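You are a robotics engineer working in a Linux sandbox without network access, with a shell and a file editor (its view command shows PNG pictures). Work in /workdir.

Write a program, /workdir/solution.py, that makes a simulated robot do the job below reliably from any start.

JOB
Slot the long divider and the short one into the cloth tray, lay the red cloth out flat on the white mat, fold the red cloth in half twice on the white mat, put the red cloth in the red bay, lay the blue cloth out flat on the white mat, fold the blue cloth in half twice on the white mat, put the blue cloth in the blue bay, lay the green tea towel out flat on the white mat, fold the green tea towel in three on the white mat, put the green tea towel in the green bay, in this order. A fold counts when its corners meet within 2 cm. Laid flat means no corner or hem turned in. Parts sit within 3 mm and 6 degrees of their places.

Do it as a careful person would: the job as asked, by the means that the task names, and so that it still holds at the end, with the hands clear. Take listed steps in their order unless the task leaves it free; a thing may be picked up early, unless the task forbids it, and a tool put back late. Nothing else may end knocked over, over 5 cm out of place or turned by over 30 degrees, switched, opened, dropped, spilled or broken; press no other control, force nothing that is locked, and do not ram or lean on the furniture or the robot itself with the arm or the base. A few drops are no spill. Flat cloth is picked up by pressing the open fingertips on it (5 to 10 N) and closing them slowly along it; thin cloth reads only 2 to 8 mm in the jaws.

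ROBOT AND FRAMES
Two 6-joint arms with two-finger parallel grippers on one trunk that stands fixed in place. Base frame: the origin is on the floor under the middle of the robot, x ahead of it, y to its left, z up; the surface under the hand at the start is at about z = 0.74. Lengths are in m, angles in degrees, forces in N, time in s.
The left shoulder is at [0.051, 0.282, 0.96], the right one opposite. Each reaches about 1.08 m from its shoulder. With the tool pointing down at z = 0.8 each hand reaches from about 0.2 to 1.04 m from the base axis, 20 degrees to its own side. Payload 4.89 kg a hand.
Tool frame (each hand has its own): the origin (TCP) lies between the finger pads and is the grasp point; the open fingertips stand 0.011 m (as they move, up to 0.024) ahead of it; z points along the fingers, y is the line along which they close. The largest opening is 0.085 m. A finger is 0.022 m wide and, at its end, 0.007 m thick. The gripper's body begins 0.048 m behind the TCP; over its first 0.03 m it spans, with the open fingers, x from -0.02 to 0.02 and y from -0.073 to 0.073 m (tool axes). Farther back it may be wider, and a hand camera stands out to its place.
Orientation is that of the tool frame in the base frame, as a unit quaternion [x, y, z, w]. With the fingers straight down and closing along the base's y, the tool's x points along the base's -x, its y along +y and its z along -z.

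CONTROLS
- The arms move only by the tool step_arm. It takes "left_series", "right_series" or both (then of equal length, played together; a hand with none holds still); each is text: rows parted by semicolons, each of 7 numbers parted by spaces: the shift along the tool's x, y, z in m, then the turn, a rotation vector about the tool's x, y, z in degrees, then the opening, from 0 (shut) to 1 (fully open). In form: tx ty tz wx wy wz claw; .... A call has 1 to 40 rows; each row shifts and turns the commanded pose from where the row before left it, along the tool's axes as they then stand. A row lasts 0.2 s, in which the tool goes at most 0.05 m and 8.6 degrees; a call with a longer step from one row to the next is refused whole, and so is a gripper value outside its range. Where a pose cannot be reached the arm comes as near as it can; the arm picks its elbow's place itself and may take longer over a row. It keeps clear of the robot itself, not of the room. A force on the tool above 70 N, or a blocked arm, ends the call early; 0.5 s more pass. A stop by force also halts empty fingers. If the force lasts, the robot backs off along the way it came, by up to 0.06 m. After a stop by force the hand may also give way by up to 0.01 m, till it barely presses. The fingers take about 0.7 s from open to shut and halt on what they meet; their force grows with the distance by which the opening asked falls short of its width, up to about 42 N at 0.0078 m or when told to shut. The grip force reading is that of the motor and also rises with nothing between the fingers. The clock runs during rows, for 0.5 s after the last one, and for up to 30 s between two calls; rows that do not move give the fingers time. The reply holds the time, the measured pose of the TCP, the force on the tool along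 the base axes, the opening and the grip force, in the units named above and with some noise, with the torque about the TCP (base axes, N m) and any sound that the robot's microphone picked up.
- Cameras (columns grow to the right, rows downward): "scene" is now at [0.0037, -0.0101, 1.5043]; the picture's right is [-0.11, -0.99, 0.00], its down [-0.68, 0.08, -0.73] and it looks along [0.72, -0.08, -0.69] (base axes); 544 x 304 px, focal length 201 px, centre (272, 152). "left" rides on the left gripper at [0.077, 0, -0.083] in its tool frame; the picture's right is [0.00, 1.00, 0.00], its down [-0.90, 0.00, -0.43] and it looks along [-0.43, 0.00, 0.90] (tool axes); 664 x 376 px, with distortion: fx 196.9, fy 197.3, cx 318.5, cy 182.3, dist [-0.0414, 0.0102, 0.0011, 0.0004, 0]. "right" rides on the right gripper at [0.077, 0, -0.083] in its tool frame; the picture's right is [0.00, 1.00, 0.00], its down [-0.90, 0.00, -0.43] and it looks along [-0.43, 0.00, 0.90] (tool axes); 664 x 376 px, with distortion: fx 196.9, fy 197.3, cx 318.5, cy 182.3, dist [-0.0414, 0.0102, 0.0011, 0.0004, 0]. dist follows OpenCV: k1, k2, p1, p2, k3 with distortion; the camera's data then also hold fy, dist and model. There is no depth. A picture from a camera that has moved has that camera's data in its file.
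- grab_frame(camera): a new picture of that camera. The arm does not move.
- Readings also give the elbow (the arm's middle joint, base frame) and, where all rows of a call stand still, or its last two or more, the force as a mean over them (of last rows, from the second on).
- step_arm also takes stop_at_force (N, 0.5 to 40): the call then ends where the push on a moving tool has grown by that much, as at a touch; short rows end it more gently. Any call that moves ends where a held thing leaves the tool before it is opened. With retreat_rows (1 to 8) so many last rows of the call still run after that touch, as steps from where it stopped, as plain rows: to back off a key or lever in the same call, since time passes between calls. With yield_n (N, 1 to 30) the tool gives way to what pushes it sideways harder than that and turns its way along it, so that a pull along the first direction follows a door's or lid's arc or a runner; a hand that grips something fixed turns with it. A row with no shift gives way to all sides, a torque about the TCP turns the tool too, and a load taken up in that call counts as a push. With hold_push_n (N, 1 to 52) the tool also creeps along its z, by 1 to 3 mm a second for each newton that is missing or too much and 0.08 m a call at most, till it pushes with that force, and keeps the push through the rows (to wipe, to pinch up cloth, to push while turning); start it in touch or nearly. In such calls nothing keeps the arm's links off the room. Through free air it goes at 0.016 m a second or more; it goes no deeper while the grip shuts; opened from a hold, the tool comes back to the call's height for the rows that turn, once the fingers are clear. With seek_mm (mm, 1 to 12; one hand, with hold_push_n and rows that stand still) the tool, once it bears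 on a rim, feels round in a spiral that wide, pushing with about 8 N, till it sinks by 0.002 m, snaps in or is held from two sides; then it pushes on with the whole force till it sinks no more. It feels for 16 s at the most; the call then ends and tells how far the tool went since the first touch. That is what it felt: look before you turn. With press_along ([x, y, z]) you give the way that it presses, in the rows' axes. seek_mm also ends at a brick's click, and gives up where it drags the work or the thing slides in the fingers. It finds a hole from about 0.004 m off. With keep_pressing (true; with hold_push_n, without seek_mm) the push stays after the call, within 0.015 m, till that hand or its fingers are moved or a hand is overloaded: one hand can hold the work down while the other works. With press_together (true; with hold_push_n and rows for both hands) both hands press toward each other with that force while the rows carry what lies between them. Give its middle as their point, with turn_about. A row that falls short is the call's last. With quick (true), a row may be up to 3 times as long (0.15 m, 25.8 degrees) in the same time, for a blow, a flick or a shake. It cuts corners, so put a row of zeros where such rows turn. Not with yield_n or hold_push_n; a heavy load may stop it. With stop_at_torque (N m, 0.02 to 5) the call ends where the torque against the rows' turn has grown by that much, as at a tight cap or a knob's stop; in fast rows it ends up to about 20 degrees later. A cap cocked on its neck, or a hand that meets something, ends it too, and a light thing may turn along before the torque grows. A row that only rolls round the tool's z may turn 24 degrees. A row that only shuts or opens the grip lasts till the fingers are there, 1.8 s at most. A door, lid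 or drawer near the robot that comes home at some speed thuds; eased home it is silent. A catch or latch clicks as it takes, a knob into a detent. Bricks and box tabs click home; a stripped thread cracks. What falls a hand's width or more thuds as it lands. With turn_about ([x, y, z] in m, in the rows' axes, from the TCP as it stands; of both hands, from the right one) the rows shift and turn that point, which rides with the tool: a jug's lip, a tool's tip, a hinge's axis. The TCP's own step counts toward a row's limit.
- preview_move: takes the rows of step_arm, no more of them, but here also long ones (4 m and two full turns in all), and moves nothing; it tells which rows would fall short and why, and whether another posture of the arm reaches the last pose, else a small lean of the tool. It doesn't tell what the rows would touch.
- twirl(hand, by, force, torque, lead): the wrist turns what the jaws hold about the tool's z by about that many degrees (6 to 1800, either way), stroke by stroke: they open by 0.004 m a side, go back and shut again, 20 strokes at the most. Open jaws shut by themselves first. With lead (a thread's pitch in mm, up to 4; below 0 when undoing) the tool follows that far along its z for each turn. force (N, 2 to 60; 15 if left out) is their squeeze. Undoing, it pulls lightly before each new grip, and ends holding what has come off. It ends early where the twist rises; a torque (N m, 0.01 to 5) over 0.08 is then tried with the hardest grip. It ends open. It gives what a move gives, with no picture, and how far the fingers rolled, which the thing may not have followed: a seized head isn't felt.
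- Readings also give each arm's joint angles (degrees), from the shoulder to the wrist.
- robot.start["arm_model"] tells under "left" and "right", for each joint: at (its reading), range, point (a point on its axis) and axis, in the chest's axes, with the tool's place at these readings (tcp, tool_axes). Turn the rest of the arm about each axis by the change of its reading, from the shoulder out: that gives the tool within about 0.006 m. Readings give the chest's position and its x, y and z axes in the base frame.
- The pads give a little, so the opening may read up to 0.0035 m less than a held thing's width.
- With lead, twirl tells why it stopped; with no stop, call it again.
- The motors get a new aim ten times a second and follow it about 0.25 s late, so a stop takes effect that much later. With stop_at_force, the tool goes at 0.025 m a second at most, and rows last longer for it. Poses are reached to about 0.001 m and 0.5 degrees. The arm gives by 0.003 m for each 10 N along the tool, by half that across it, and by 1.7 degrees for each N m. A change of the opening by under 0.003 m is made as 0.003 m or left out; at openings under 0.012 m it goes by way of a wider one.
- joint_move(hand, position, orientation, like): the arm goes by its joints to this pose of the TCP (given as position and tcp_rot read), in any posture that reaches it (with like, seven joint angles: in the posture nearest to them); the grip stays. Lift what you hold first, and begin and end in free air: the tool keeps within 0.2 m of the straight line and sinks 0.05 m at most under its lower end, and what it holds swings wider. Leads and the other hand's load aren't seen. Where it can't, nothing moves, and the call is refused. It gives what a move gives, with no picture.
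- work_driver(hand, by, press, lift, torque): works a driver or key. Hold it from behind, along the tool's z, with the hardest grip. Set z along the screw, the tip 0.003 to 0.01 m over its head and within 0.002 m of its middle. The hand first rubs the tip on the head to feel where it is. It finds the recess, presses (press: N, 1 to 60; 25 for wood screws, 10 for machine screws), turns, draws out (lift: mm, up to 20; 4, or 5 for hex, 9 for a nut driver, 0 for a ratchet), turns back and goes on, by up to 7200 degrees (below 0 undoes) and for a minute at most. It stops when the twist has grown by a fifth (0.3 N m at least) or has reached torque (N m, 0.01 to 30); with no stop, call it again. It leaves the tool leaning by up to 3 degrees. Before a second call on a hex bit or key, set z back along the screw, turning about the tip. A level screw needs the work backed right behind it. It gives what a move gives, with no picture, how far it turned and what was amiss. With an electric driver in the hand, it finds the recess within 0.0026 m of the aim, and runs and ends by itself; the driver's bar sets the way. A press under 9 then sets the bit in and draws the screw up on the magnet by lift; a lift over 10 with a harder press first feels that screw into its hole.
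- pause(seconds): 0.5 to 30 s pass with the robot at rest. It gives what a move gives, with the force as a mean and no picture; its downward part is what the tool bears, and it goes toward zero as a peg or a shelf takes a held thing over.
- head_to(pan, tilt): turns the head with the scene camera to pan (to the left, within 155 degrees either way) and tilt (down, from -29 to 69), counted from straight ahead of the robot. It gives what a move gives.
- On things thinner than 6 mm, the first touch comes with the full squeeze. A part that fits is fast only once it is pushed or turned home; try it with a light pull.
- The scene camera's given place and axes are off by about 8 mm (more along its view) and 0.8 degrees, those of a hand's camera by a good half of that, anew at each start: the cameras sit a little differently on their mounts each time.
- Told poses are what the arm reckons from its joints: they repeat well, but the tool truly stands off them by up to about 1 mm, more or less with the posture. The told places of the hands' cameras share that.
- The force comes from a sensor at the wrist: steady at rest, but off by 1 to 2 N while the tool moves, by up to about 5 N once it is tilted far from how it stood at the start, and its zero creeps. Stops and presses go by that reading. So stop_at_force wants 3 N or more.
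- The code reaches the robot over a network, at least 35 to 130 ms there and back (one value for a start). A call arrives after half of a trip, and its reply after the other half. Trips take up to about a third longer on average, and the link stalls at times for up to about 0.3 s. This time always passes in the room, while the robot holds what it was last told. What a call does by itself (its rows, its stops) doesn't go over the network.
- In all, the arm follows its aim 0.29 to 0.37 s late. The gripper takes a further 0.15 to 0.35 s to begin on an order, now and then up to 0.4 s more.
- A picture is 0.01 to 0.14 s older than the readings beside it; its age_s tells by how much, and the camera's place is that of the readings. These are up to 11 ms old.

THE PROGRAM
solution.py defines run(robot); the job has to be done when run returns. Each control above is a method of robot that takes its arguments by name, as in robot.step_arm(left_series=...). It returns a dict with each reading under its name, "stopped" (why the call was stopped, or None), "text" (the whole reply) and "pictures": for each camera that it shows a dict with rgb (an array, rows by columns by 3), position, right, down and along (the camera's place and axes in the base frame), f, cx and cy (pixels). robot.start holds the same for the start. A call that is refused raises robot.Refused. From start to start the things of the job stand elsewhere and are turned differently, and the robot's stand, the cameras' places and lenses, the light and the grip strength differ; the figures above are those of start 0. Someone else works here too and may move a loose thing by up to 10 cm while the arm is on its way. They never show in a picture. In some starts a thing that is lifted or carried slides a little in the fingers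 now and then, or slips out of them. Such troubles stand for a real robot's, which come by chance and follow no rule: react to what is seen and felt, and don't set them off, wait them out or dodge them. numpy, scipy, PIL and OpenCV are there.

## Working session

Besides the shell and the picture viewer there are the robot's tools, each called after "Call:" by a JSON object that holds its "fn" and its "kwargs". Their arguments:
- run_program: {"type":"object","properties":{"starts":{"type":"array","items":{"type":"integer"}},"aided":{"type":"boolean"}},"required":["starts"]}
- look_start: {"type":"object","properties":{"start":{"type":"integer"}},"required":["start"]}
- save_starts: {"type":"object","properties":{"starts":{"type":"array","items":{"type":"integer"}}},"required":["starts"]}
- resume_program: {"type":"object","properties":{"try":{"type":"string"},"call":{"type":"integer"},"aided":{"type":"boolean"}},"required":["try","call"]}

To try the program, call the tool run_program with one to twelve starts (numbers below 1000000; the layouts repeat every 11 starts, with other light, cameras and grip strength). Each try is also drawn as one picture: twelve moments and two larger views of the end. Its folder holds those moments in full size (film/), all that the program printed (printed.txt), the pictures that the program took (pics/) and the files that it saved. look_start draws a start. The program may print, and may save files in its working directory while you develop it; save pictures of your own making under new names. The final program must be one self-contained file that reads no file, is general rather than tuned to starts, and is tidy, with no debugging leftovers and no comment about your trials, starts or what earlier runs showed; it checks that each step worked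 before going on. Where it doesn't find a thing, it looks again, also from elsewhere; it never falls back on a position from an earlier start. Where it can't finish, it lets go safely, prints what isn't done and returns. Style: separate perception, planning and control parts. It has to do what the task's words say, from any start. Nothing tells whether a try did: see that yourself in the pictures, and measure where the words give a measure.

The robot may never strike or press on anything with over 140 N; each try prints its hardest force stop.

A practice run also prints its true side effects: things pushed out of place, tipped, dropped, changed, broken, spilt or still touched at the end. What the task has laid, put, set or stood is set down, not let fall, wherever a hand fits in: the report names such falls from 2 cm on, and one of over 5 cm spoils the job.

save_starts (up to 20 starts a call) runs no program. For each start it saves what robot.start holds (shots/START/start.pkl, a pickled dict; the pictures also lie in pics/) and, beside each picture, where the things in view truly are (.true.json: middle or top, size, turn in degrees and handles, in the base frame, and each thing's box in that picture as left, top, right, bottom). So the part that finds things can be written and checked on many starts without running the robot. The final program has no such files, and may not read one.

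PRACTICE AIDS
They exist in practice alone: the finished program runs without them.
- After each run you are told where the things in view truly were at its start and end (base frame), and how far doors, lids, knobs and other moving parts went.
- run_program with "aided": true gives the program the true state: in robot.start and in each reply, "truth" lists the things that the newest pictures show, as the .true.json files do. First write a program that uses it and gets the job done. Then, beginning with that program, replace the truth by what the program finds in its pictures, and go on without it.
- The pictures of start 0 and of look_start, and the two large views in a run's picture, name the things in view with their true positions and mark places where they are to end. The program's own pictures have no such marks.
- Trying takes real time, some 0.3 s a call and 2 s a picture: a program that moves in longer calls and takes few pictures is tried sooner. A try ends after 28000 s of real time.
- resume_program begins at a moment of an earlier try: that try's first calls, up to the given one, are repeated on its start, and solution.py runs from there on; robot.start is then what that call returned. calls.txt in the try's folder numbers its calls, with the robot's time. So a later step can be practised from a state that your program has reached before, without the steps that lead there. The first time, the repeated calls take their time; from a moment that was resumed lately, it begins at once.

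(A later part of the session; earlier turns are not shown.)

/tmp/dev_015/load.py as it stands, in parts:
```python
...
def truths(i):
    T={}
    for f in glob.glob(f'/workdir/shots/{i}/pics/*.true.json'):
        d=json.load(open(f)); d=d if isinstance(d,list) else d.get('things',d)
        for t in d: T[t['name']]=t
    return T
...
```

```bash
cd /workdir; cat dev/p0_head.py dev/p1_geom.py dev/p2b_cloth.py
```

```text
"""Slots two dividers into a tray, then spreads, folds and stows three cloths with a two-armed robot.

The file has five parts: geometry, perception, planning, control and the job itself.
Lengths are in metres and angles in degrees, in the robot's base frame.
"""
import itertools
from dataclasses import dataclass

import cv2
import numpy as np
from scipy import ndimage, optimize
from scipy.spatial.transform import Rotation

SIDES = ("left", "right")
UP = np.array([0.0, 0.0, 1.0])
MAX_OPENING = 0.085
CAMERA_PLACE = np.array([0.077, 0.0, -0.083])       # a hand's camera in its tool frame


class Setback(Exception):
    """A step did not work; it may be tried again."""


# ======================================================================================
# Geometry
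# ======================================================================================

def other_side(side):
    return SIDES[side == "left"]


def unit(v):
    v = np.asarray(v, float)
    return v / (np.linalg.norm(v, axis=-1, keepdims=True) + 1e-12)


def length(v):
    return float(np.linalg.norm(v))


def at_height(xy, z):
    return np.array([xy[0], xy[1], z], float)


def heading(angle):
    """The level unit vector at this angle from the base's x axis."""
    return np.array([np.cos(np.radians(angle)), np.sin(np.radians(angle)), 0.0])


def bearing(v):
    return float(np.degrees(np.arctan2(v[1], v[0])))


def wrap(angle, period=360.0):
    return (angle + period / 2) % period - period / 2


def left_of(v):
    """A plane vector turned by a quarter turn anticlockwise."""
    return np.array([-v[1], v[0]])


def turn(axis, angle):
    return Rotation.from_rotvec(unit(axis) * angle, degrees=True).as_matrix()


def tool_down(yaw=0.0, pitch=0.0, roll=0.0):
    """Fingers down with the camera behind them as seen along yaw; pitch swings the fingers ahead, roll to the left."""
    return Rotation.from_euler("ZYX", [yaw, -pitch, roll], degrees=True).as_matrix() @ np.diag([-1.0, 1.0, -1.0])


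def finger_reach(claw):
    """How far the fingertips stand ahead of the TCP at this opening."""
    return np.sqrt(0.057 ** 2 - (claw * MAX_OPENING / 2 - 0.006) ** 2) - 0.0325


def touch_height(R, claw=0.4):
    """How high the TCP stands over a surface when the fingertips touch it."""
    return finger_reach(claw) * abs(R[2, 2]) + 0.009 * abs(R[2, 0]) + 0.006 * abs(R[2, 1])


@dataclass
class Pose:
    p: np.ndarray
    R: np.ndarray

    def __matmul__(self, other):
        if isinstance(other, Pose):
            return Pose(self.p + self.R @ other.p, self.R @ other.R)
        return np.asarray(other, float) @ self.R.T + self.p

    def inverse(self):
        return Pose(-self.R.T @ self.p, self.R.T)

    def shifted(self, shift):
        return Pose(self.p + shift, self.R)

    def raised(self, height):
        return self.shifted(height * UP)

    def backed(self, distance):
        return self.shifted(-distance * self.R[:, 2])

    def angle_to(self, other):
        return float(np.degrees(np.arccos(np.clip((np.trace(self.R.T @ other.R) - 1) / 2, -1, 1))))

    def towards(self, other, share):
        spin = Rotation.from_matrix(self.R.T @ other.R).as_rotvec()
        return Pose(self.p + share * (other.p - self.p), self.R @ Rotation.from_rotvec(share * spin).as_matrix())


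@dataclass
class Posture:
    """How an arm stands: the reach it has to spare, its wrist angles and a hull of balls round its links."""
    slack: float
    wrist_bend: float
    wrist_roll: float
    balls: np.ndarray
    radii: np.ndarray


class ArmModel:
    """Closed-form posture of a six-joint arm with three parallel middle axes, elbow up."""

    HAND_BALLS = np.array([[0, 0, -0.25, 0.048], [0, 0, -0.20, 0.045], [0, 0, -0.15, 0.045], [0, 0, -0.10, 0.042],
                           [0.075, 0, -0.10, 0.03], [0, 0.035, -0.055, 0.025], [0, -0.035, -0.055, 0.025],
                           [0, 0, -0.01, 0.02]])

    def __init__(self, model, chest):
        points, axes = np.array(model["point"]) + chest, np.array(model["axis"])
        across = unit(axes[1])

        def in_plane(v):
            return length(v - across * (v @ across))

        self.base = points[0]
        self.upper = in_plane(points[3] - points[1])
        self.fore = in_plane(points[4] - points[3])
        self.offset = float((points[5] - self.base) @ across)
        self.wrist = abs(float((points[6] - points[5]) @ axes[5]))
        self.hand = abs(float((np.array(model["tcp"]) + chest - points[5]) @ axes[6]))

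    def posture(self, pose):
        axis = pose.R[:, 2]
        centre = pose.p - self.hand * axis
        out = (centre - self.base)[:2]
        swing = np.arctan2(out[1], out[0]) - np.arcsin(np.clip(self.offset / max(length(out), 1e-6), -1, 1))
        ahead = np.array([np.cos(swing), np.sin(swing), 0.0])
        across = np.array([-ahead[1], ahead[0], 0.0])
        link = np.cross(axis, across)
        bend = float(np.degrees(np.arcsin(min(1.0, length(link)))))
        link = unit(link)
        knuckle = centre - self.wrist * link
        forearm_end = knuckle - self.offset * across
        r, z = (forearm_end - self.base) @ ahead, forearm_end[2] - self.base[2]
        span = np.hypot(r, z)
        lift = np.arctan2(z, r) + np.arccos(
            np.clip((self.upper ** 2 + span ** 2 - self.fore ** 2) / (2 * self.upper * span), -1, 1))
        elbow = self.base + self.upper * (np.cos(lift) * ahead + np.sin(lift) * UP)
        roll = np.degrees(np.arctan2(np.cross(link, pose.R[:, 0]) @ axis, -link @ pose.R[:, 0]))
        balls = np.vstack([np.linspace(self.base, elbow, 5) + self.offset * across,
                           np.linspace(elbow, forearm_end, 6), knuckle, pose @ self.HAND_BALLS[:, :3]])
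        radii = np.r_[[0.075] * 5, 0.075, [0.05] * 4, 0.068, 0.06, self.HAND_BALLS[:, 3]]
        slack = min(self.upper + self.fore - span, span - 0.22)
        return Posture(float(slack), bend, float(roll), balls, radii)


def gap_between(a, b):
    """The free distance between two arms' postures."""
    apart = np.linalg.norm(a.balls[:, None] - b.balls[None], axis=2)
    return float((apart - a.radii[:, None] - b.radii[None]).min())


# --- Cloth ---------------------------------------------------------------------------

FREE_ROWS = 195     # a hand's picture shows no part of its own open gripper above this row


def unhidden(picture):
    """Where a hand's picture is not covered by its own black gripper."""
    bright = cv2.GaussianBlur(picture.rgb.max(axis=2), (0, 0), 1.0)
    tinted = np.maximum.reduce([colour_score(picture.rgb, c) for c in ("red", "green", "blue")]) > 1
    hidden = (bright < 110) & ~tinted
    hidden[:FREE_ROWS] = False
    hidden = cv2.morphologyEx(hidden.astype(np.uint8), cv2.MORPH_OPEN, np.ones((5, 5), np.uint8))
    return cv2.dilate(hidden, np.ones((7, 7), np.uint8)) == 0


def colour_map(pictures, colour, grid, z):
    """The colour's score on a level plane: the least of the pictures that show a place, 0 where none does."""
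    points = grid.points(z)
    scores = [np.where(p.sample(unhidden(p), points) > 0.99, p.sample(colour_score(p.rgb, colour), points), np.inf)
              for p in pictures]
    score = np.min(scores, axis=0)
    return np.where(np.isfinite(score), score, 0.0), np.isfinite(score)


@dataclass
class Edge:
    """A straight stretch of an outline, by its first and last index."""
    first: int
    last: int
    middle: np.ndarray
    along: np.ndarray


@dataclass
class Corner:
    """Where two edges of an outline meet; arms holds the points along which it runs on smoothly, behind and ahead."""
    at: np.ndarray
    inward: np.ndarray
    angle: float
    bluntness: float
    arms: tuple

    @property
    def likeness(self):
        """From 0 to 1, how much it looks like one of the cloth's own corners lying open."""
        shorter = min(length(arm[-1] - self.at) for arm in self.arms)
        return float(np.exp(-((self.angle - 90) / 24) ** 2) * np.interp(self.bluntness, [0.004, 0.016], [1, 0.2])
                     * np.interp(shorter, [0.025, 0.08], [0.5, 1]))


class Outline:
    """The outline of a cloth seen from above, as points 1 mm apart that run anticlockwise."""

    def __init__(self, mask, grid, whole):
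        self.mask, self.grid, self.whole = mask, grid, whole
        contour = max(cv2.findContours(mask.astype(np.uint8), cv2.RETR_EXTERNAL, cv2.CHAIN_APPROX_NONE)[0], key=len)
        points = ndimage.gaussian_filter1d(grid.to_world(contour[:, 0]), 1.5, axis=0, mode="wrap")
        if cv2.contourArea(points.astype(np.float32), oriented=True) < 0:
            points = points[::-1]
        points = np.vstack([points, points[:1]])
        run = np.r_[0, np.cumsum(np.linalg.norm(np.diff(points, axis=0), axis=1))]
        marks = np.arange(0, run[-1], 0.001)
        self.points = np.stack([np.interp(marks, run, points[:, k]) for k in (0, 1)], -1)
        self.area = float(mask.sum()) * grid.cell ** 2
        self.centre = grid.to_world(np.argwhere(mask).mean(axis=0)[::-1])

    def stretch(self, first, last):
        """The points from one index to another, going round."""
        count = len(self.points)
        return self.points[np.arange(first, first + (last - first) % count + 1) % count]

    def covers(self, xy):
        px = np.clip(np.round(self.grid.to_pixels(xy)).astype(int), 0, self.grid.count - 1)
        return self.mask[px[..., 1], px[..., 0]]

    def edges(self):
        knots = cv2.approxPolyDP((self.points * 1000).astype(np.float32), 4.0, True)[:, 0] / 1000
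        knots = sorted(int(np.argmin(np.linalg.norm(self.points - k, axis=1))) for k in knots)
        found = []
        for first, last in zip(knots, np.roll(knots, -1)):
            part = self.stretch(first, last)
            if len(part) >= 24:
                part = part[len(part) // 8:-len(part) // 8]
                along = np.linalg.svd(part - part.mean(axis=0), full_matrices=False)[2][0]
                found.append(Edge(first, int(last), part.mean(axis=0), along * np.sign(along @ (part[-1] - part[0]))))
        return found

    def corners(self):
        edges, count = self.edges(), len(self.points)

        def joint(k):
            a, b = edges[k % len(edges)], edges[(k + 1) % len(edges)]
            return wrap(bearing(b.along) - bearing(a.along)), (b.first - a.last) % count

        def smooth(k):
            return abs(joint(k)[0]) < 24 and joint(k)[1] < 24

        found = []
        for k, (a, b) in enumerate(zip(edges, edges[1:] + edges[:1])):
            bend, gap = joint(k)
            if not 45 < bend < 160 or gap > 60:
                continue
            back = next((n for n in range(len(edges)) if not smooth(k - 1 - n)), 0)
            on = next((n for n in range(len(edges)) if not smooth(k + 1 + n)), 0)
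            apex = a.middle + a.along * ((b.middle - a.middle) @ left_of(b.along)) / (a.along @ left_of(b.along))
            miss = np.linalg.norm(self.points - apex, axis=1).min()
            arms = (self.stretch(edges[(k - back) % len(edges)].first, a.last)[::-1],
                    self.stretch(b.first, edges[(k + 1 + on) % len(edges)].last))
            inward = unit(b.along - a.along)
            found.append(Corner(apex + inward * max(0.0, miss - 0.004), inward, 180 - bend, float(miss), arms))
        return found

    def quad(self):
        """The four corners, anticlockwise, of the straight-sided shape that fits the outline best."""
        corners = cv2.boxPoints(cv2.minAreaRect(self.points.astype(np.float32) * 1000)).astype(float) / 1000
        if cv2.contourArea(corners.astype(np.float32), oriented=True) < 0:
            corners = corners[::-1]
        for _ in range(2):
            along = unit(np.roll(corners, -1, axis=0) - corners)
            nearest = np.argmin([abs((self.points - c) @ left_of(u)) for c, u in zip(corners, along)], axis=0)
            lines = []
            for k in range(4):
                part = self.points[nearest == k]
                part = part[len(part) // 10:] if len(part) > 10 else corners[[k, (k + 1) % 4]]
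                fit = cv2.fitLine((part * 1000).astype(np.float32), cv2.DIST_HUBER, 0, 0.01, 0.01)[:, 0].astype(float)
                lines.append((fit[2:] / 1000, fit[:2] if abs(fit[:2] @ along[k]) > 0.9 else along[k]))
            corners = np.array([p + u * ((q - p) @ left_of(v)) / (u @ left_of(v))
                                for (p, u), (q, v) in zip(lines[-1:] + lines[:-1], lines)])
        return corners

    def ends(self):
        """The two points that lie farthest apart."""
        hull = cv2.convexHull(self.points.astype(np.float32))[:, 0].astype(float)
        apart = np.linalg.norm(hull[:, None] - hull[None], axis=2)
        return hull[list(np.unravel_index(apart.argmax(), apart.shape))]


def find_outline(pictures, colour, near, z, shun=None):
    """The largest patch of this colour around a place, leaving out the places that shun tells; None if there is none."""
    grid = Grid(near, 0.3, 0.001)
    score, seen = colour_map(pictures, colour, grid, z)
    mask = score > 1
    if shun is not None:
        mask &= ~shun(grid.points(z))
    mask = cv2.morphologyEx(mask.astype(np.uint8), cv2.MORPH_CLOSE, np.ones((3, 3), np.uint8))
    labels, count = ndimage.label(ndimage.binary_fill_holes(mask))
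    if count == 0:
        return None
    index = np.arange(1, count + 1)
    areas = ndimage.sum(mask, labels, index) * grid.cell ** 2
    away = np.linalg.norm(np.array(ndimage.center_of_mass(labels > 0, labels, index)) - grid.count / 2, axis=1) * grid.cell
    best = int(np.argmax(areas * np.exp(-(away / 0.2) ** 2)))
    if areas[best] < 0.003:
        return None
    mask = labels == best + 1
    seen[[0, -1]] = seen[:, [0, -1]] = False
    rim = cv2.dilate(mask.astype(np.uint8), np.ones((5, 5), np.uint8)) > 0
    return Outline(mask, grid, whole=(rim & ~mask & ~seen).sum() < 25)
```

```bash
cd /workdir; cat dev/p3b_cloth.py dev/p5_cloth.py
```

```text
# --- Spreading -----------------------------------------------------------------------

LAYER = 0.001                           # the thickness of one layer of cloth
HEM_INSET, SIDE_INSET = 0.021, 0.015    # a corner is pinched this far from the hem that is lifted and from the other one


@dataclass
class Cloth:
    name: str
    colour: str
    long: float
    short: float

    @property
    def diagonal(self):
        return float(np.hypot(self.long, self.short))


@dataclass
class Hold:
    """Two places by which to lift a cloth, so that it hangs by drop and can be drawn down towards outward."""
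    kind: str
    places: tuple
    outward: np.ndarray
    drop: float
    promise: float = 1.0
    layers: int = 1
    claw: float = 0.4
    slide: float = 0.0

    @property
    def ridge(self):
        return self.outward if self.kind == "one" else left_of(self.outward)


def hem_holds(outline, cloth):
    """Holds by a corner and a place along one of its hems; a whole hem with both its corners promises most."""
    corners, holds = outline.corners(), []
    for corner, way in itertools.product(corners, (0, 1)):
        arm, hand = corner.arms[way], 2 * way - 1
        reach = np.linalg.norm(arm - corner.at, axis=1)
        other = min(corners, key=lambda c: length(c.at - arm[-1]))
        if length(other.at - arm[-1]) > 0.04 or other is corner:
            other = None
        span = length(other.at - corner.at) if other else reach[-1]
        hem, drop = min((cloth.long, cloth.short), (cloth.short, cloth.long), key=lambda size: abs(size[0] - span))
        first = unit(arm[min(30, len(arm) - 1)] - corner.at)
        place = corner.at + SIDE_INSET * first + HEM_INSET * hand * left_of(first)
        if other and min(corner.likeness, other.likeness) > 0.25 and -0.03 < span - hem < 0.015 and way == 1:
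            last = unit(arm[-min(30, len(arm))] - other.at)
            places = (place, other.at + SIDE_INSET * last - HEM_INSET * left_of(last))
            sides = [length(c.arms[k][-1] - c.at) for c, k in ((corner, 0), (other, 1))]
            promise = 1.2 + 2 * corner.likeness * other.likeness * np.interp(hem - span, [0.008, 0.03], [1, 0.5])
            holds.append(Hold("hem", places, -left_of(unit(other.at - corner.at)), drop - HEM_INSET, promise + min(sides)))
        far = min(reach[-1] - 0.012, max(0.72 * reach[-1], 0.14), 0.75 * cloth.long)
        if far > 0.105 and reach[-1] < cloth.long + 0.025:
            k = int(np.argmin(abs(reach - far)))
            normal = hand * left_of(unit(arm[min(k + 10, len(arm) - 1)] - arm[max(k - 10, 0)]))
            places = (place, arm[k] + HEM_INSET * normal)
            promise = corner.likeness * np.interp(far, [0.10, 0.15], [0.6, 1.0])
            holds.append(Hold("part", places, -hand * left_of(unit(places[1] - place)), cloth.long - HEM_INSET, promise))
    return holds


def inside_end(outline, end):
    """A place to pinch just inside a pointed end of the outline."""
    cells = outline.grid.to_world(np.argwhere(outline.mask)[:, ::-1])
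    return end + 0.026 * unit(cells[np.linalg.norm(cells - end, axis=1) < 0.04].mean(axis=0) - end)


def tip_holds(outline, cloth):
    """Holds by a pointed end, which is likely a corner, and a place on the outline some way along."""
    holds, count = [], len(outline.points)
    for end, hand in itertools.product(outline.ends(), (1, -1)):
        first = int(np.argmin(np.linalg.norm(outline.points - end, axis=1)))
        arm = outline.points[(first + hand * np.arange(300)) % count]
        reach = np.linalg.norm(arm - end, axis=1)
        for far in (0.14, 0.17):
            k = int(np.argmax(reach > far))
            if 15 < k < len(arm) - 15:
                along = unit(arm[k + 12] - arm[k - 12])
                places = (inside_end(outline, end), arm[k] + HEM_INSET * hand * left_of(along))
                promise = 0.45 * np.interp(far / (0.001 * k), [0.8, 0.98], [0.4, 1]) * max(0.0, along @ unit(arm[k] - end))
                holds.append(Hold("part", places, -hand * left_of(unit(places[1] - places[0])), cloth.long - HEM_INSET, promise))
    return holds


def single_holds(outline, cloth, promise):
    """Holds with one hand by a corner or an end; the cloth then hangs out to its opposite corner."""
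    holds = []
    for corner in outline.corners():
        holds.append(Hold("one", (corner.at + 0.026 * corner.inward,), -corner.inward, cloth.diagonal - 0.03,
                          promise * (0.4 + 0.6 * corner.likeness)))
    for end in outline.ends():
        place = inside_end(outline, end)
        holds.append(Hold("one", (place,), unit(end - place), cloth.diagonal - 0.03, 0.5 * promise))
    return holds


def nearest_leg(points, place):
    """The index of the point that comes next for something at this place on the way through the points."""
    misses = [length(place - a) + length(b - place) - length(b - a) for a, b in zip(points, points[1:])]
    return int(np.argmin(misses)) + 1 if misses and min(misses) < 0.01 else 0


class Rig:
    """The hands that hold a cloth, moved as one: by their middle, the fingertips' height and how far they have turned."""

    def __init__(self, reach, spots):
        self.reach, self.spots = reach, spots
        self.middle = np.mean([pose.p[:2] for pose in spots.values()], axis=0)
        self.span = 2 * length(next(iter(spots.values())).p[:2] - self.middle)

    def poses(self, middle, z, spin):
        """The hands' poses, or None if the arms cannot take them."""
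        poses = {}
        for side, spot in self.spots.items():
            xy = middle + (turn(UP, spin)[:2, :2] @ unit(spot.p[:2] - self.middle)) * self.span / 2
            pose = Pose(at_height(xy, z), turn(UP, spin) @ spot.R)
            for _ in range(2):
                pose = pose and self.reach.lean(side, Pose(at_height(xy, z + touch_height(pose.R)), pose.R), 0.008)
            if pose is None:
                return None
            poses[side] = pose
        return poses if len(poses) == 1 or self.reach.apart(poses) > 0.018 else None

    def path(self, steps):
        """The poses for a list of (middle, z, spin), or None if one cannot be taken or a wrist would overturn."""
        path, last = [], None
        for step in steps:
            poses = self.poses(*step)
            if poses is None:
                return None
            rolls = np.array([self.reach.arms[s].posture(p).wrist_roll for s, p in poses.items()])
            if last is not None and abs(rolls - last).max() > 120:
                return None
            path.append(poses)
            last = rolls
        return path


@dataclass
class Move:
    """A planned lift and lay: the pinch poses, the steps up to where the cloth hangs and the steps down from there."""
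    hold: Hold
    spots: dict
    rise: list
    fall: list
    cost: float


class ClothPlanner:
    """Chooses how the hands pinch a hold and along which way they lay the cloth down on the mat."""

    def __init__(self, reach, bench):
        self.reach, self.bench = reach, bench

    def pinch_poses(self, side, place, hold):
        """(cost, pose, posture) for pinching up the ridge of a hold at one of its places, the best first."""
        found, z = [], self.bench.height_at(place) + LAYER * (hold.layers - 1)
        skews = (0,) if hold.kind in ("crease", "edge") else (0, 12, -12, 24, -24)
        for skew, flip in itertools.product(skews, (0, 180)):
            for pitch in (0, 10, -10, 20, -20, 30, -30, 40, -40):
                R = tool_down(bearing(hold.ridge) + skew + flip, pitch)
                pose = Pose(at_height(place, z + touch_height(R, hold.claw)), R)
                if self.reach.fits(side, pose) and self.reach.fits(side, pose.backed(0.05)):
                    posture = self.reach.arms[side].posture(pose)
                    found.append(((skew / 25) ** 2 + (pitch / 35) ** 2 + (posture.wrist_roll / 400) ** 2, pose, posture))
        return sorted(found, key=lambda option: option[0])

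    def pinch_choices(self, hold, sides):
        """(cost, poses, wrist rolls) for the given hands at the places of a hold, the best first."""
        places = dict(zip(sides, hold.places))
        options = [self.pinch_poses(side, place, hold)[:36] for side, place in places.items()]
        choices = []
        for both in itertools.product(*options):
            if len(both) == 1 or gap_between(both[0][2], both[1][2]) > 0.025:
                choices.append((sum(o[0] for o in both), dict(zip(places, (o[1] for o in both))),
                                np.array([o[2].wrist_roll for o in both])))
        return sorted(choices, key=lambda choice: choice[0])

    def lays(self, hold):
        """(cost, bearing of the draw, middle of the laid cloth) for the ways to lay a hold down."""
        bench = self.bench
        width = length(hold.places[-1] - hold.places[0]) + 2 * SIDE_INSET
        if hold.kind == "one":
            draws = {90: 0, -90: 0, 60: 0.3, -60: 0.3, 120: 0.3, -120: 0.3, 0: 0.8}
        elif hold.kind in ("crease", "edge"):
            draws = {0: 0, 180: 0.1, 90: 0, -90: 0}
        elif hold.kind == "hem":
            draws = {0: 0, 180: 0.5, 90: 0.6, -90: 0.6, 30: 2, -30: 2, 150: 2, -150: 2, 60: 2.2, -60: 2.2}
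        else:
            draws = {0: 0, 180: 0.2, 90: 0.3, -90: 0.3, 30: 0.3, -30: 0.3, 150: 0.4, -150: 0.4, 60: 0.4, -60: 0.4}
        for draw, cost in draws.items():
            sideways = abs(np.sin(np.radians(draw)))
            extent = sideways * (hold.drop + HEM_INSET) + np.sqrt(1 - sideways ** 2) * max(width, 0.2)
            room = max(0.0, (bench.mat_size[1] - extent) / 2 - 0.008)
            best = np.clip(-0.02 - bench.mat[1], -room, room)
            for shift, extra in ((best, 0), (np.clip(best + 0.04, -room, room + 0.04), 0.3), (max(best - 0.04, -room), 0.3)):
                yield cost + extra, bench.yaw + draw, bench.mat + shift * heading(bench.yaw + 90)[:2]

    def steps(self, hold, rig, body, draw, centre):
        """The steps of the rig: up over the cloth's body and round, then down while drawing the cloth over the mat."""
        z, hang = self.bench.mat_z, hold.drop - 0.01
        spin, ahead = wrap(draw - bearing(hold.outward)), heading(draw)[:2]
        end = centre + ahead * (hold.drop / 2 - 0.022)
        start = end - ahead * (hang + (0.085 if hold.kind != "one" else 0.0))
        top = z + hang + 0.03
        over = np.array([np.clip(body[0], self.bench.edge_x + 0.08, self.bench.mat[0]), body[1]])
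        over = (over + rig.middle) / 2 if over[0] < rig.middle[0] else over
        hanging = np.array([np.clip(start[0], self.bench.edge_x + 0.07, self.bench.mat[0]), start[1]])
        rise = [(rig.middle + (over - rig.middle) * k ** 2, z + (top - z) * k, 0.0) for k in (0.15, 0.4, 0.7, 1.0)]
        count = max(2, int(abs(spin) / 20) + 1, int(length(hanging - over) / 0.08) + 1)
        rise += [(over + (hanging - over) * k / count, top, spin * k / count) for k in range(1, count + 1)]
        off_edge = start[0] < self.bench.edge_x - 0.02
        knee = start + ahead * (0.11 if hold.kind != "one" else 0.03)
        fall = [(start, top, spin), (start, z + hang + (-0.03 if off_edge else 0.012), spin)]
        fall += [(knee + (end - knee) * k, z + (hang - 0.028) * (1 - k) + 0.009 * k, spin) for k in np.linspace(0, 1, 4)]
        return rise, fall

    def strain(self, points):
        """How hard it will be to put a hand on each of two points."""
        return min(max(length(p - self.reach.arms[s].base[:2]) for s, p in zip(sides, points)) for sides in (SIDES, SIDES[::-1]))

    def plan(self, hold, body, cloth):
        """The cheapest Move for this hold, or None."""
        best = None
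        for sides in itertools.permutations(SIDES, len(hold.places)):
            choices = self.pinch_choices(hold, sides)
            for lay_cost, draw, centre in sorted(self.lays(hold), key=lambda lay: lay[0]):
                spin = wrap(draw - bearing(hold.outward))
                cost = lay_cost + (spin / 130) ** 2
                if hold.kind == "part":
                    aside = turn(UP, spin)[:2, :2] @ unit(hold.places[0] - hold.places[1]) * 0.07
                    cost += 12 * max(0.0, self.strain([centre + aside + k * heading(draw)[:2] for k in (-0.11, 0.11)]) - 0.92)
                usable = [c for c in choices if abs(c[2] + spin).max() < 165][:2]
                for pinch_cost, spots, _ in usable if abs(spin) < 150 or len(sides) == 1 else ():
                    if best and cost + pinch_cost >= best.cost:
                        break
                    rig = Rig(self.reach, spots)
                    rise, fall = self.steps(hold, rig, body, draw, centre)
                    path = rig.path(fall[::-1]) and rig.path(rise + fall)
                    rig.span = cloth.diagonal - 0.05 if hold.kind == "ends" else rig.span
                    if path and (hold.kind != "ends" or rig.path(rise[-1:] + fall)):
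                        leaning = sum(yaw_and_tilt(pose.R)[1] @ heading(draw)[:2] for pose in path[-1].values())
                        total = cost + pinch_cost + (min(leaning, 0) / 50) ** 2
                        if best is None or total < best.cost:
                            best = Move(hold, spots, rise, fall, total)
                        break
        return best


class ClothHandler:
    """Looks at cloths, pinches them up and lays them out."""

    def __init__(self, hands, mover, bench):
        self.hands, self.mover, self.bench = hands, mover, bench
        self.reach = mover.reach
        self.planner = ClothPlanner(self.reach, bench)
        self.chance = np.random.default_rng(0)
        self.pictures = []

    def view(self, cloth, at, height=0.29):
        """The cloth's outline as both hands see it from over this place."""
        goal = {}
        for side, aside in zip(SIDES, (0.135, -0.135)):
            for pull in (0.0, 0.06, 0.12, 0.2):
                place = at + [0, aside] + pull * unit(self.reach.arms[side].base[:2] - at)
                goal[side] = self.reach.lean(side, Pose(at_height(place, self.bench.mat_z + height), tool_down(0)))
                if goal[side] and length(yaw_and_tilt(goal[side].R)[1]) < 25:
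                    break
        self.mover.go({s: pose or self.mover.rest_pose(s) for s, pose in goal.items()}, settle=True,
                      left_claw=1, right_claw=1)
        self.pictures = [self.hands.look(side) for side in SIDES]
        return find_outline(self.pictures, cloth.colour, at, self.bench.mat_z + 0.003,
                            lambda points: self.bench.local(points)[..., 1] < -0.215)

    def pinch(self, spots, press, claw, slide=np.zeros(3)):
        """Presses the fingertips on the cloth and closes them along it while the hand slides; True if each hand holds cloth.

        The press is eased before the last squeeze, which could otherwise drive the cloth into the mat.
        """
        push, rows = self.mover.touch(spots, claw), {}
        claws = np.linspace(claw, 0.1, max(3, int(claw / 0.08)))
        for s, pose in spots.items():
            sway = 0.0013 * unit(pose.R[:, 0] * [1, 1, 0])
            rises = np.diff(finger_reach(claws)) * abs(pose.R[2, 2])
            closing = [(rise * UP + slide / len(rises), c) for rise, c in zip(rises, claws[1:])] + [(0 * UP, 0.1)] * 2
            rows[s] = [((push[s] - press) / ARM_STIFFNESS * UP, claw), (0 * UP, claw)]
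            rows[s] += [(shift + sway * (-1) ** k, c) for k, (shift, c) in enumerate(closing)]
            rows[s] += [((press - 0.5) / ARM_STIFFNESS * UP - sway * (len(closing) % 2), 0.0), (0 * UP, 0.0)]
        self.hands.nudge(rows)
        return self.holding(spots)

    def holding(self, sides):
        return all(self.hands.opening(side) > 0.0006 for side in sides)

    def let_go(self, sides):
        away = {s: self.hands.pose(s).backed(0.06) for s in sides}
        self.hands.move({s + "_claw": 0.6 for s in sides}, dict(rows=1), away)

    def follow(self, path, speed):
        """Takes the hands along a path; goes on with one hand if the other loses its hold. False if both have."""
        hands = self.hands
        for _ in range(3):
            stopped = hands.move(*[dict(poses, speed=speed) for poses in path])
            if not any(self.holding([side]) for side in path[0]):
                return False
            if not stopped:
                break
            side = next(iter(path[0]))
            path = path[nearest_leg([poses[side].p for poses in path], hands.pose(side).p):]
        return True

    def lift_and_lay(self, move, cloth, press=6.0):
        hands, rig, hold = self.hands, Rig(self.reach, move.spots), move.hold
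        slide = at_height(-hold.outward * hold.slide, 0.0)
        if not self.pinch(move.spots, press, hold.claw, slide) or not self.follow(rig.path(move.rise), 0.18):
            return self.let_go(move.spots)
        self.note("lifted")
        if hold.kind == "ends" and rig.span < cloth.diagonal - 0.05 and self.holding(move.spots):
            rig.span = cloth.diagonal - 0.05
            taut = hands.move(dict(rig.poses(*move.rise[-1]), speed=0.02), stop_at_force=3)
            rig.span = length(hands.pose("left").p - hands.pose("right").p) - (0.004 if taut else 0.0)
        self.follow(rig.path(move.fall), 0.15)
        self.note("laid")
        self.release(move)

    def release(self, move):
        self.let_go(move.spots)

    def note(self, tag):
        pass

    def choose(self, outline, cloth, tried):
        """The most promising Move for a cloth that lies like this."""
        off_mat = not self.bench.on_mat(outline.centre)
        holds = hem_holds(outline, cloth) + single_holds(outline, cloth, 0.6 if off_mat else 0.2)
        holds += [] if off_mat else tip_holds(outline, cloth)
        others = [colour_map(self.pictures, c, outline.grid, self.bench.mat_z)[0] > 1
                  for c in ("red", "green", "blue") if c != cloth.colour]
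        room = ndimage.distance_transform_edt(~np.any(others, axis=0)) * outline.grid.cell
        for hold in holds:
            px = np.clip(outline.grid.to_pixels(np.array(hold.places)).astype(int), 0, outline.grid.count - 1)
            hold.promise *= np.interp(room[px[:, 1], px[:, 0]].min(), [0.03, 0.06], [0.05, 1.0])
            hold.promise *= 0.75 ** tried[-3:].count(hold.kind) * self.chance.uniform(0.9, 1.1)
        best, worth = None, 0.0
        for hold in sorted(holds, key=lambda h: -h.promise):
            if hold.promise <= worth:
                break
            move = self.planner.plan(hold, outline.centre, cloth)
            if move and hold.promise * np.exp(-0.2 * move.cost) > worth:
                best, worth = move, hold.promise * np.exp(-0.2 * move.cost)
        if best is None:
            raise Setback(f"no hold on the {cloth.name} is within reach")
        return best
```

```bash
cd /workdir; cat dev/xf.py dev/x9.py dev/draw.py; sed -n 1,35p dev/p2c_bench.py; ls dev; ls runs | sed 's/_start.*//' | uniq | tr '\n' ' '
```

```text
def corners(C): return np.array(truth(C.colour)['own_corners'])
def tip_pose(tip,R,claw=0.0): return Pose(tip-finger_reach(claw)*R[:,2],R)
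def spots_for(W,hold):
    ch=[c for sides in itertools.permutations(SIDES,len(hold.places)) for c in W.planner.pinch_choices(hold,sides)[:1]]
    if not ch: raise Setback('no pose')
    return min(ch,key=lambda c:c[0])[1]
def spread_log(C,tag):
    c=corners(C); show(C.colour,tag); log('      rel',((c-c.mean(0))*1000).round().astype(int).tolist(),'max',round(max(length((a-b)[:2]) for a in c for b in c)*1000))
def look(W,sides):
    for s in sides: W.hands.look(s)
def drape(W,C,spots,d,hang,end,roll,drag=0.05,low=0.008,pics=True):
    """lift the held ridge, then lay it down drawing along d so that the middle of the hands ends at end"""
    H=W.hands; z=W.bench.mat_z; d=at_height(d,0)
    tips={s:at_height((p.p+finger_reach(0)*p.R[:,2])[:2],z) for s,p in spots.items()}; mid=np.mean(list(tips.values()),axis=0); end=at_height(end,z)
    def at(m,h,r): return {s:tip_pose(m+tips[s]-mid+h*UP,turn(np.cross(UP,d),r)@spots[s].R) for s in spots}
    H.move(dict(at(mid,hang+0.02,0),speed=0.15),dict(rows=1)); spread_log(C,'hang')
    if pics: look(W,spots)
    start=end-d*(hang+drag)
    H.move(dict(at(start,hang+0.02,0),speed=0.15),dict(at(start+d*0.015,hang-0.003,roll*0.3),speed=0.1),dict(at(start+d*(0.04+drag),hang-0.04,roll*0.6),speed=0.12),dict(at(end,low,roll),speed=0.12),dict(rows=1))
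    spread_log(C,'laid')
    if pics: look(W,spots)
    H.move({s+'_claw':0.15 for s in spots},dict({s:H.pose(s).backed(0.035).raised(0.004) for s in spots},speed=0.1),{s:H.pose(s).backed(0.04).raised(0.07) for s in spots})
    spread_log(C,'released')
def iron(W,C,places,d,press=3,claw=0.0,layers=1):
    H=W.hands
    spots=spots_for(W,Hold('crease',places,unit(d),0.1,layers=layers,claw=claw)); push=W.touch(spots,claw)
    n=max(1,int(length(d)/0.006))
    H.nudge({s:[((push[s]-press)/ARM_STIFFNESS*UP,claw),(0*UP,claw)]+[(at_height(d/n,0),claw)]*n+[(0*UP,claw)] for s in spots})
    H.move({s:H.pose(s).raised(0.05) for s in spots}); show(C.colour,'ironed')
import os
RNG=np.random.default_rng(int.from_bytes(os.urandom(4),'little'))
def pick(*a): return a[int(RNG.integers(len(a)))]
def real_setup(robot):
    H=Hands(robot); _H[0]=H; st=robot.start
    reach=Reach({h:ArmModel(st['arm_model'][h],np.array(st['chest position'])) for h in SIDES}); M=Mover(H,reach)
    b=survey(H,M); log('  survey',b,truth('white mat'))
    W=ClothHandler(H,M,b); W.note=lambda tag:show(CUR[0].colour,tag)
    return W
PINCH={'A':(0.015,0.28,0),'B':(0.015,0.45,0.015),'C':(0.012,0.40,0),'E':(0.008,0.45,0),'D':(0.017,0.34,0)}
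VAR={}
def variant():
    global HEM_INSET
    VAR.update(pinch=pick(*PINCH),press=pick(2.5,5.0),release=pick('plain','high','roll')); HEM_INSET=PINCH[VAR['pinch']][0]
def release(self,move,d=None):
    H=self.hands; v=VAR['release'] if move.hold.kind in('hem','part','fold') else 'plain'
    if d is None: d=at_height(turn(UP,move.fall[-1][2])[:2,:2]@move.hold.outward,0)
    S=list(move.spots); P={s:H.pose(s) for s in S}
    if v=='roll':
        Q={s:Pose(P[s].p+0.014*d+0.002*UP,turn(np.cross(UP,d),32)@P[s].R) for s in S}
        if all(self.reach.fits(s,Q[s]) for s in S) and self.reach.apart({**H.poses(),**Q})>0.015:
            return H.move(Q,dict(rows=1),{s+'_claw':0.3 for s in S},dict({s:Q[s].backed(0.03).raised(0.01) for s in S},speed=0.1),dict({s:P[s].raised(0.07) for s in S}))
        VAR['release']=v='plain'
    if v=='plain': return self.let_go(S)
    if v=='high': H.move(dict({s:P[s].raised(0.012).shifted(-0.004*d) for s in S},speed=0.1),dict(rows=1),{s+'_claw':0.9 for s in S},dict(rows=1),{s:P[s].backed(0.06) for s in S})
ClothHandler.release=release
_hh=hem_holds; _th=tip_holds
def _filter(hs,C):
    c=np.array(truth(C.colour)['own_corners'])[:,:2]
    for h in hs:
        h.claw,h.slide=PINCH[VAR['pinch']][1:]
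        for p in h.places[:2 if h.kind=='hem' else 1]:
            if not np.linalg.norm(c-p,axis=1).min()<0.04: h.promise*=0.35
    return hs
def hem_holds(o,C): return _filter(_hh(o,C),C)
def tip_holds(o,C): return _filter(_th(o,C),C)
def corners(C): return np.array(truth(C.colour)['own_corners'])
def spots_for(W,hold):
    ch=[c for sides in itertools.permutations(SIDES) for c in W.planner.pinch_choices(hold,sides)[:1]]
    if not ch: raise Setback('no pose')
    return min(ch,key=lambda c:c[0])[1]
def wipe(W,C,places,d,press,layers,tag):
    H=W.hands; claw=0.3
    spots=spots_for(W,Hold('crease',places,unit(d),0.1,layers=layers,claw=claw)); push=W.touch(spots,claw); W.note('prewipe')
    n=int(length(d)/0.005)
    H.nudge({s:[((push[s]-press)/ARM_STIFFNESS*UP,claw),(0*UP,claw)]+[(at_height(d/n,0),claw)]*n+[(0*UP,claw)] for s in spots})
    H.move({s:H.pose(s).raised(0.05) for s in spots}); ev('wipe',d=d,press=press,layers=layers,tag=tag,push=push); log('   wipe',tag,d,press,push); W.note('wiped')
def near_far(c):
    o=np.argsort(c[:,0]); a,b=o[:2],o[2:]
    return a[np.argsort(c[a,1])],b[np.argsort(c[b,1])]
def fold_tests(W,C,o,work):
    H=W.hands; c=corners(C)[:,:2]; near,far=near_far(c)
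    sgn=pick(1,-1) if C.colour=='red' else 0
    if sgn and RNG.random()<0.6:
        k=np.argsort(sgn*c[:,1])[2:]; wipe(W,C,tuple(c[i]+0.04*unit(c.mean(0)-c[i]) for i in k),np.array([0,sgn*0.02]),pick(1.5,4.0),1,'drag')
        o=W.view(C,work); snap(W,o,None,'dragged'); c=corners(C)[:,:2]
    variant(); src,dst=pick((near,far),(far,near))
    u=unit(c[dst].mean(0)-c[src].mean(0)); v=unit(c[src[1]]-c[src[0]]); L=length(c[dst].mean(0)-c[src].mean(0))
    hold=Hold('fold',(c[src[0]]+HEM_INSET*u+0.015*v,c[src[1]]+HEM_INSET*u-0.015*v),-u,L,claw=PINCH[VAR['pinch']][1],slide=PINCH[VAR['pinch']][2])
    spots=spots_for(W,hold); move=Move(hold,spots,[],[],0); snap(W,o,move,'fold '+VAR['pinch']+VAR['release'])
    if not W.pinch(spots,VAR['press'],hold.claw,at_height(u*hold.slide,0)): W.note('missed'); return W.let_go(spots)
    rig=Rig(W.reach,{s:H.pose(s) for s in spots}); z=W.bench.mat_z; a=c[src].mean(0); h=L/2-0.03
    steps=[(rig.middle+0.01*u,z+0.025,0),(a+u*L*0.3,z+0.72*h,0),(a+u*L/2,z+h,0),(a+u*L*0.68,z+0.72*h,0),(a+u*(L-0.04),z+0.022,0),(a+u*(L-0.03),z+0.008,0)]
    W.follow(rig.path(steps),0.1); W.note('foldlaid'); W.release(move,at_height(u,0)); ev('fold',var=dict(VAR),src=src,dst=dst,u=u); log('   fold',VAR)
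    o=W.view(C,work); W.note('folded'); snap(W,o,None,'folded')
    for _ in range(2):
        c=corners(C)[:,:2]; p=pick(1.5,4.0); sg=pick(1,-1)
        wipe(W,C,(c[dst[0]]-0.055*u+0.035*v,c[dst[1]]-0.055*u-0.035*v),u*sg*0.02,p,2,f'top{sg}')
    o=W.view(C,work); snap(W,o,None,'wiped')
    for _ in range(3):
        c=corners(C)[:,:2]; ins,claw=pick((0.015,0.28),(0.03,0.28),(0.045,0.4)); p=pick(1.0,2.5)
        hold=Hold('hem',(c[src[0]]-ins*u+0.018*v,c[src[1]]-ins*u-0.018*v),u,C.short-ins,layers=2,claw=claw)
        m=W.planner.plan(hold,o.centre,C)
        if m is None: return
        W.note('pretop'); ok=W.pinch(m.spots,p,claw); op=[H.opening(s) for s in m.spots]; P={s:H.pose(s) for s in m.spots}
        if ok: H.move(dict({s:P[s].raised(0.06).shifted(at_height(-0.02*u,0)) for s in P},speed=0.12))
        ev('top',ins=ins,claw=claw,press=p,src=src,dst=dst,op=op); log('   top',ins,claw,p,op); W.note('toplift'); z=corners(C)[:,2]
        if ok and z[dst].max()<0.752:
            rig=Rig(W.reach,m.spots); W.follow(rig.path(m.rise[1:]),0.18); W.follow(rig.path(m.fall),0.15); return W.let_go(P)
        if ok: H.move(dict({s:P[s].raised(0.006) for s in P},speed=0.12))
        W.let_go(P)
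def run(robot):
    k=which(robot); log('layout',k); C=CUR[0]=CL['green' if k in (0,3,7,10) else 'red']
    try:
        W=real_setup(robot); H=W.hands
        work=W.bench.mat+[0,np.clip(-0.02-W.bench.mat[1],-0.06,0.06)*(C.colour=='red')]; at=W.bench.mat+([-0.02,0.26] if C.colour=='red' else [-0.04,0.44]); tried=[]; hems=0
        while time.time()-_T0<1900 and _N[0]<(150 if os.getcwd()=='/tmp/fk' else 9999):
          try:
            o=W.view(C,at); W.note('view'); at=work
            if o is None: log('   none'); at=np.array(truth(C.colour)['centre'][:2]); continue
            op=truth(C.colour)['lies_open']; hems+=op>0.85
            if C.colour=='red' and op>0.93 and hems>=3 or os.getcwd()=='/tmp/fk' and len(tried)==2: hems=0; tried.append('fold'); fold_tests(W,C,o,work); continue
            variant(); m=W.choose(o,C,tried); tried.append(m.hold.kind); snap(W,o,m,f"{k} {VAR['pinch']}{VAR['release'][0]}")
            log('   plan',m.hold.kind,round(m.hold.promise,2),'cost',round(m.cost,2),'spin',round(m.fall[0][2]),'draw',round(wrap(bearing(m.hold.outward)+m.fall[0][2])),list(m.spots),VAR)
            ev('plan',hold=dict(vars(m.hold)),spots={s:(p.p,p.R) for s,p in m.spots.items()},var=dict(VAR),spin=m.fall[0][2])
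            W.lift_and_lay(m,C,VAR['press']); ev('done',var=dict(VAR))
          except (Setback,TypeError): log(traceback.format_exc()); W.let_go(SIDES)
    except Exception: log(traceback.format_exc())
    log('real',time.time()-_T0)
def draw(pic,o,t=None,holds=(),text='',half=0.22,z=0.742):
    g=Grid(o.centre,half,0.001); im=pic.sample(pic.rgb,g.points(z)); im=(255*(np.clip(im,0,255)/255)**0.75).astype(np.uint8)[...,::-1].copy()
    P=lambda q:tuple(int(v) for v in g.to_pixels(q))
    cv2.polylines(im,[g.to_pixels(o.points).astype(np.int32)],True,(0,255,255),1)
    for c in o.corners():
        cv2.line(im,P(c.at),P(c.at-0.012*c.inward),(255,0,255),1); cv2.putText(im,f'{c.likeness*100:.0f}',P(c.at-0.02*c.inward+[0.005,-0.01]),0,0.5,(120,0,120),1)
    if t:
        for q in t['own_corners']: cv2.circle(im,P(q),3,(0,255,0),-1)
        text=f"{text} op {t['lies_open']} A{o.area*1e4:.0f}"
    for k,h in enumerate(holds):
        col=(255,200,0) if k==0 else (200,200,200)
        for q in h.places: cv2.circle(im,P(q),9 if k==0 else 4,col,2 if k==0 else 1)
        if len(h.places)==2: cv2.line(im,P(h.places[0]),P(h.places[1]),col,1)
        if k==0: text+=f' {h.kind} {h.promise:.2f}'
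    cv2.putText(im,text,(3,im.shape[0]-6),0,0.6,(0,0,0),3); cv2.putText(im,text,(3,im.shape[0]-6),0,0.6,(255,255,255),1)
    return im

# --- Bench ---------------------------------------------------------------------------

TABLE_Z, MAT_THICKNESS, MAT_SIZE = 0.74, 0.002, (0.29, 0.38)
WALL_FROM_MAT = 0.56        # the side wall stands this far to the right of the mat's middle


@dataclass
class Bench:
    """Where the fixed things of the job lie."""
    mat: np.ndarray
    yaw: float
    mat_size: np.ndarray
    mat_z: float
    edge_x: float

    def local(self, xy):
        """Places as ahead of and to the left of the mat's middle."""
        return (np.asarray(xy, float)[..., :2] - self.mat) @ turn(UP, self.yaw)[:2, :2]

    def on_mat(self, xy, margin=0.0):
        return (abs(self.local(xy)) < self.mat_size / 2 + margin).all(axis=-1)

    def height_at(self, xy):
        return self.mat_z - (0.0 if self.on_mat(xy, 0.02) else MAT_THICKNESS)

    def corners(self):
        """The mat's corners, anticlockwise."""
        return self.mat + (self.mat_size / 2 * [[1, 1], [-1, 1], [-1, -1], [1, -1]]) @ turn(UP, self.yaw)[:2, :2].T


def whiteness(picture):
    """From 0 to 1, how far a pixel is the mat's white rather than the table's buff or anything dark."""
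    r, _, b = np.moveaxis(cv2.GaussianBlur(picture.rgb, (0, 0), 1.5), -1, 0)
    bright, coolness = np.clip((np.minimum(r, b) - 110) / 40, 0, 1), b / (r + 1)
base0.py
build.sh
dbg.py
devlib.py
draw.py
ed.py
fake.py
fake2.py
kin.py
load.py
mont.py
p0_head.py
p1_geom.py
p2_cam.py
p2b_cloth.py
p2c_bench.py
p2d_parts.py
p3_plan.py
p3a_parts.py
p3b_cloth.py
p4_ctl.py
p4b_mover.py
p4c_parts.py
p5_cloth.py
pstat.py
rows.py
seq.py
sum.sh
t1.py
t2.py
x10.py
x11.py
x2.py
x3.py
x4.py
x5.py
x6.py
x7.py
x8.py
x9.py
xf.py
002 003 004 005 006 007 008 009 010 011 012 013 014 015 016 
```

```bash
cd /workdir; cat dev/x10.py dev/devlib.py; sed -n 1,60p dev/seq.py; cat dev/fake.py | head -120; python3 - <<'E'
exec(open('/workdir/dev/load.py').read())
T=truths(0)
for k in ('red cloth','green tea towel'): print(T[k])
print([k for k in T]); print(T.get('red bay'))
E
```

```text
def run(robot):
  try:
    W=aided_setup(robot); H=W.hands; C=CUR[0]=CL['red']; c=corners(C)[:,:2]; show('red','start'); work=c.mean(0)
    o=np.argsort(c[:,0]); near=o[:2][np.argsort(c[o[:2],1])]; far=o[2:][np.argsort(c[o[2:],1])]
    v=unit(c[near[1]]-c[near[0]]); u=unit(c[far].mean(0)-c[near].mean(0))
    iron(W,C,(c[near[0]]+0.012*u+0.012*v,c[near[1]]+0.012*u-0.012*v),-0.002*u)
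    snap(W,W.view(C,work),None,'ironed'); c=corners(C)[:,:2]
    m=(c[near]+c[far])/2; w=unit(m[1]-m[0])
    spots=spots_for(W,Hold('crease',(m[0]+0.018*w,m[1]-0.018*w),left_of(w),0.12,claw=0.4))
    W.pinch(spots,6,0.4); look(W,spots)
    drape(W,C,spots,-u,0.105,m.mean(0)-0.05*u,50)
    o=W.view(C,work); snap(W,o,None,'f1'); c=corners(C)[:,:2]
    q=o.quad(); mids=(q+np.roll(q,-1,0))/2; a,b=mids[np.argmin(mids[:,0])],mids[np.argmax(mids[:,0])]; w=unit(b-a); cm=c.mean(0); a=a+left_of(w)*((cm-a)@left_of(w)); b=b+left_of(w)*((cm-b)@left_of(w))
    p=(a+b)/2+0.015*w
    spots=spots_for(W,Hold('crease',(p,),left_of(w),0.12,layers=2,claw=0.45))
    W.pinch(spots,7,0.45); look(W,spots); s=list(spots)[0]; d=left_of(w)*(1 if s=='left' else -1)
    drape(W,C,spots,d,0.105,p+0.05*d,50)
    o=W.view(C,work); snap(W,o,None,'f2')
  except Exception: log(traceback.format_exc())
  log('real',time.time()-_T0)

STARTS={0: [0.6675, 0.2465, 1.0654], 1: [0.6712, 0.2277, 0.9949], 2: [0.6816, 0.1825, 0.9824], 3: [0.6405, 0.3532, 1.0058], 4: [0.7074, 0.3465, 0.9877], 5: [0.6525, 0.363, 0.9832], 6: [0.6418, 0.0818, 1.0111], 7: [0.5961, 0.2202, 1.0212], 8: [0.5319, 0.2737, 0.9953], 9: [0.5954, 0.0459, 0.9921], 10: [0.6101, 0.248, 1.0794]}
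def which(robot): return min(STARTS,key=lambda k:length(np.array(STARTS[k])-robot.start['left_position']))
CL={'red':Cloth('red cloth','red',0.245,0.245),'blue':Cloth('blue cloth','blue',0.245,0.245),'green':Cloth('green tea towel','green',0.345,0.245)}
CUR=[None]
def aided_setup(robot):
    H=Hands(robot); _H[0]=H; st=robot.start
    reach=Reach({h:ArmModel(st['arm_model'][h],np.array(st['chest position'])) for h in SIDES})
    mat=np.array(truth('white mat')['top']); reach.wall_y=mat[1]-0.56
    bench=Bench(mat[:2],0.0,np.array([0.29,0.38]),0.742,0.572)
    W=ClothHandler(H,Mover(H,reach),bench); W.note=lambda tag:show(CUR[0].colour,tag)
    return W
def snap(W,o,move=None,text=''):
    cv2.imwrite(f'd{_N[0]:04d}.png',draw(W.pictures[1],o,truth(CUR[0].colour),[move.hold] if move else [],text))
# seq.py RUN SIZE COLS start:first:last ...   (drawn rounds)
import sys
exec(open('/workdir/dev/load.py').read())
run,size,cols=sys.argv[1],int(sys.argv[2]),int(sys.argv[3]); ims=[]
for a in sys.argv[4:]:
    s,i,j=map(int,a.split(':'))
    row=[cv2.resize(cv2.imread(f),(size,size),interpolation=cv2.INTER_AREA) for f in sorted(glob.glob(f'/workdir/runs/{run}_start{s}/d*.png'))[i:j]]
    ims+=row+[row[0]*0]*(-len(row)%cols)
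cv2.imwrite('/workdir/v/a.png',tile(ims,cols))
# kinematic stand-in for catching errors: python3 dev/fake.py START picture-folder
import sys,os,pickle,glob,numpy as np,cv2
from scipy.spatial.transform import Rotation as Ro
class Fake:
    class Refused(Exception): pass
    def __init__(s,i,folder):
        s.start=pickle.load(open(f'/workdir/shots/{i}/start.pkl','rb')); s.st={k:v for k,v in s.start.items() if k!='pictures'}
        s.g={c:sorted(glob.glob(f'{folder}/g*_{c}.pkl')) for c in ('left','right','scene')}; s.n={c:0 for c in s.g}
        s.st['truth']=s.start['truth']=pickle.load(open(s.g['left'][0],'rb'))['truth']; s.st['stopped']=None; s.st['text']=''
    def step_arm(s,**k):
        for h in ('left','right'):
            if h+'_series' not in k: continue
            p=np.array(s.st[h+'_position']); R=Ro.from_quat(s.st[h+'_tcp_rot'])
            rows=k[h+'_series'].split(';'); assert len(rows)<=40
            for r in rows:
                v=np.array(r.split(),float); assert np.linalg.norm(v[:3])<=0.05 and np.linalg.norm(v[3:6])<=8.6,v
                p=p+R.apply(v[:3]); R=R*Ro.from_rotvec(v[3:6],degrees=True)
            s.st.update({h+'_position':p.round(4).tolist(),h+'_tcp_rot':R.as_quat().tolist(),h+'_opening':max(0.002,round(v[6]*0.085,4)),h+'_force':[0,0,round(max(0,0.7665-p[2])*3300,1)]})
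        s.st['clock']=round(s.st['clock']+0.2*len(rows)+0.5,1)
        return dict(s.st)
    def pause(s,**k): return dict(s.st)
    head_to=pause
    def grab_frame(s,camera):
        f=s.g[camera][s.n[camera]%len(s.g[camera])]; s.n[camera]+=1
        d=pickle.load(open(f,'rb')); d['cam']['rgb']=cv2.imread(f[:-3]+'png')[...,::-1].copy(); s.st['truth']=d['truth']
        return dict(pictures={camera:d['cam']},truth=d['truth'],text='')
r=Fake(int(sys.argv[1]),os.path.abspath(sys.argv[2])); os.makedirs('/tmp/fk',exist_ok=True); os.chdir('/tmp/fk')
g={'__name__':'sol'}; import types; m=types.ModuleType('sol'); sys.modules['sol']=m
exec(compile(open('/workdir/solution.py').read(),'/workdir/solution.py','exec'),m.__dict__); m.run(r)
{'name': 'red cloth', 'centre': [0.74, 0.204, 0.755], 'corners': [[0.759, 0.272, 0.76], [0.693, 0.279, 0.742], [0.7, 0.096, 0.743], [0.773, 0.114, 0.76]], 'top_z': 0.785, 'own_corners': [[0.727, 0.285, 0.741], [0.707, 0.188, 0.753], [0.7, 0.096, 0.743], [0.718, 0.15, 0.743]], 'lies_open': 0.27, 'box': [244, 141, 336, 192]}
{'name': 'green tea towel', 'centre': [0.708, 0.374, 0.757], 'corners': [[0.766, 0.448, 0.751], [0.619, 0.407, 0.748], [0.687, 0.29, 0.745], [0.802, 0.39, 0.744]], 'top_z': 0.798, 'own_corners': [[0.766, 0.448, 0.751], [0.744, 0.371, 0.741], [0.687, 0.29, 0.745], [0.659, 0.414, 0.741]], 'lies_open': 0.21, 'box': [338, 108, 411, 193]}
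['long divider', 'short divider', 'red cloth', 'white mat', 'red bay', 'blue cloth', 'blue bay', 'green tea towel', 'green bay', 'divider stand', 'cloth tray', 'red tape gun']
{'name': 'red bay', 'top': [0.692, -0.37, 0.744], 'size': [0.156, 0.159], 'yaw': -90.0}
```

```bash
cd /workdir; ls runs | grep 013 | tr '\n' ' '; for r in runs/013_start*; do echo -n "$(ls $r/d*.png | wc -l) "; done; python3 dev/seq.py 013 220 8 0:0:16 2:0:16 4:0:8 5:0:8
```

```text
013_start0 013_start10 013_start15 013_start16 013_start19 013_start2 013_start3 013_start4 013_start5 013_start7 013_start8 013_start9 22 28 25 26 28 29 31 31 28 26 31 41 
```

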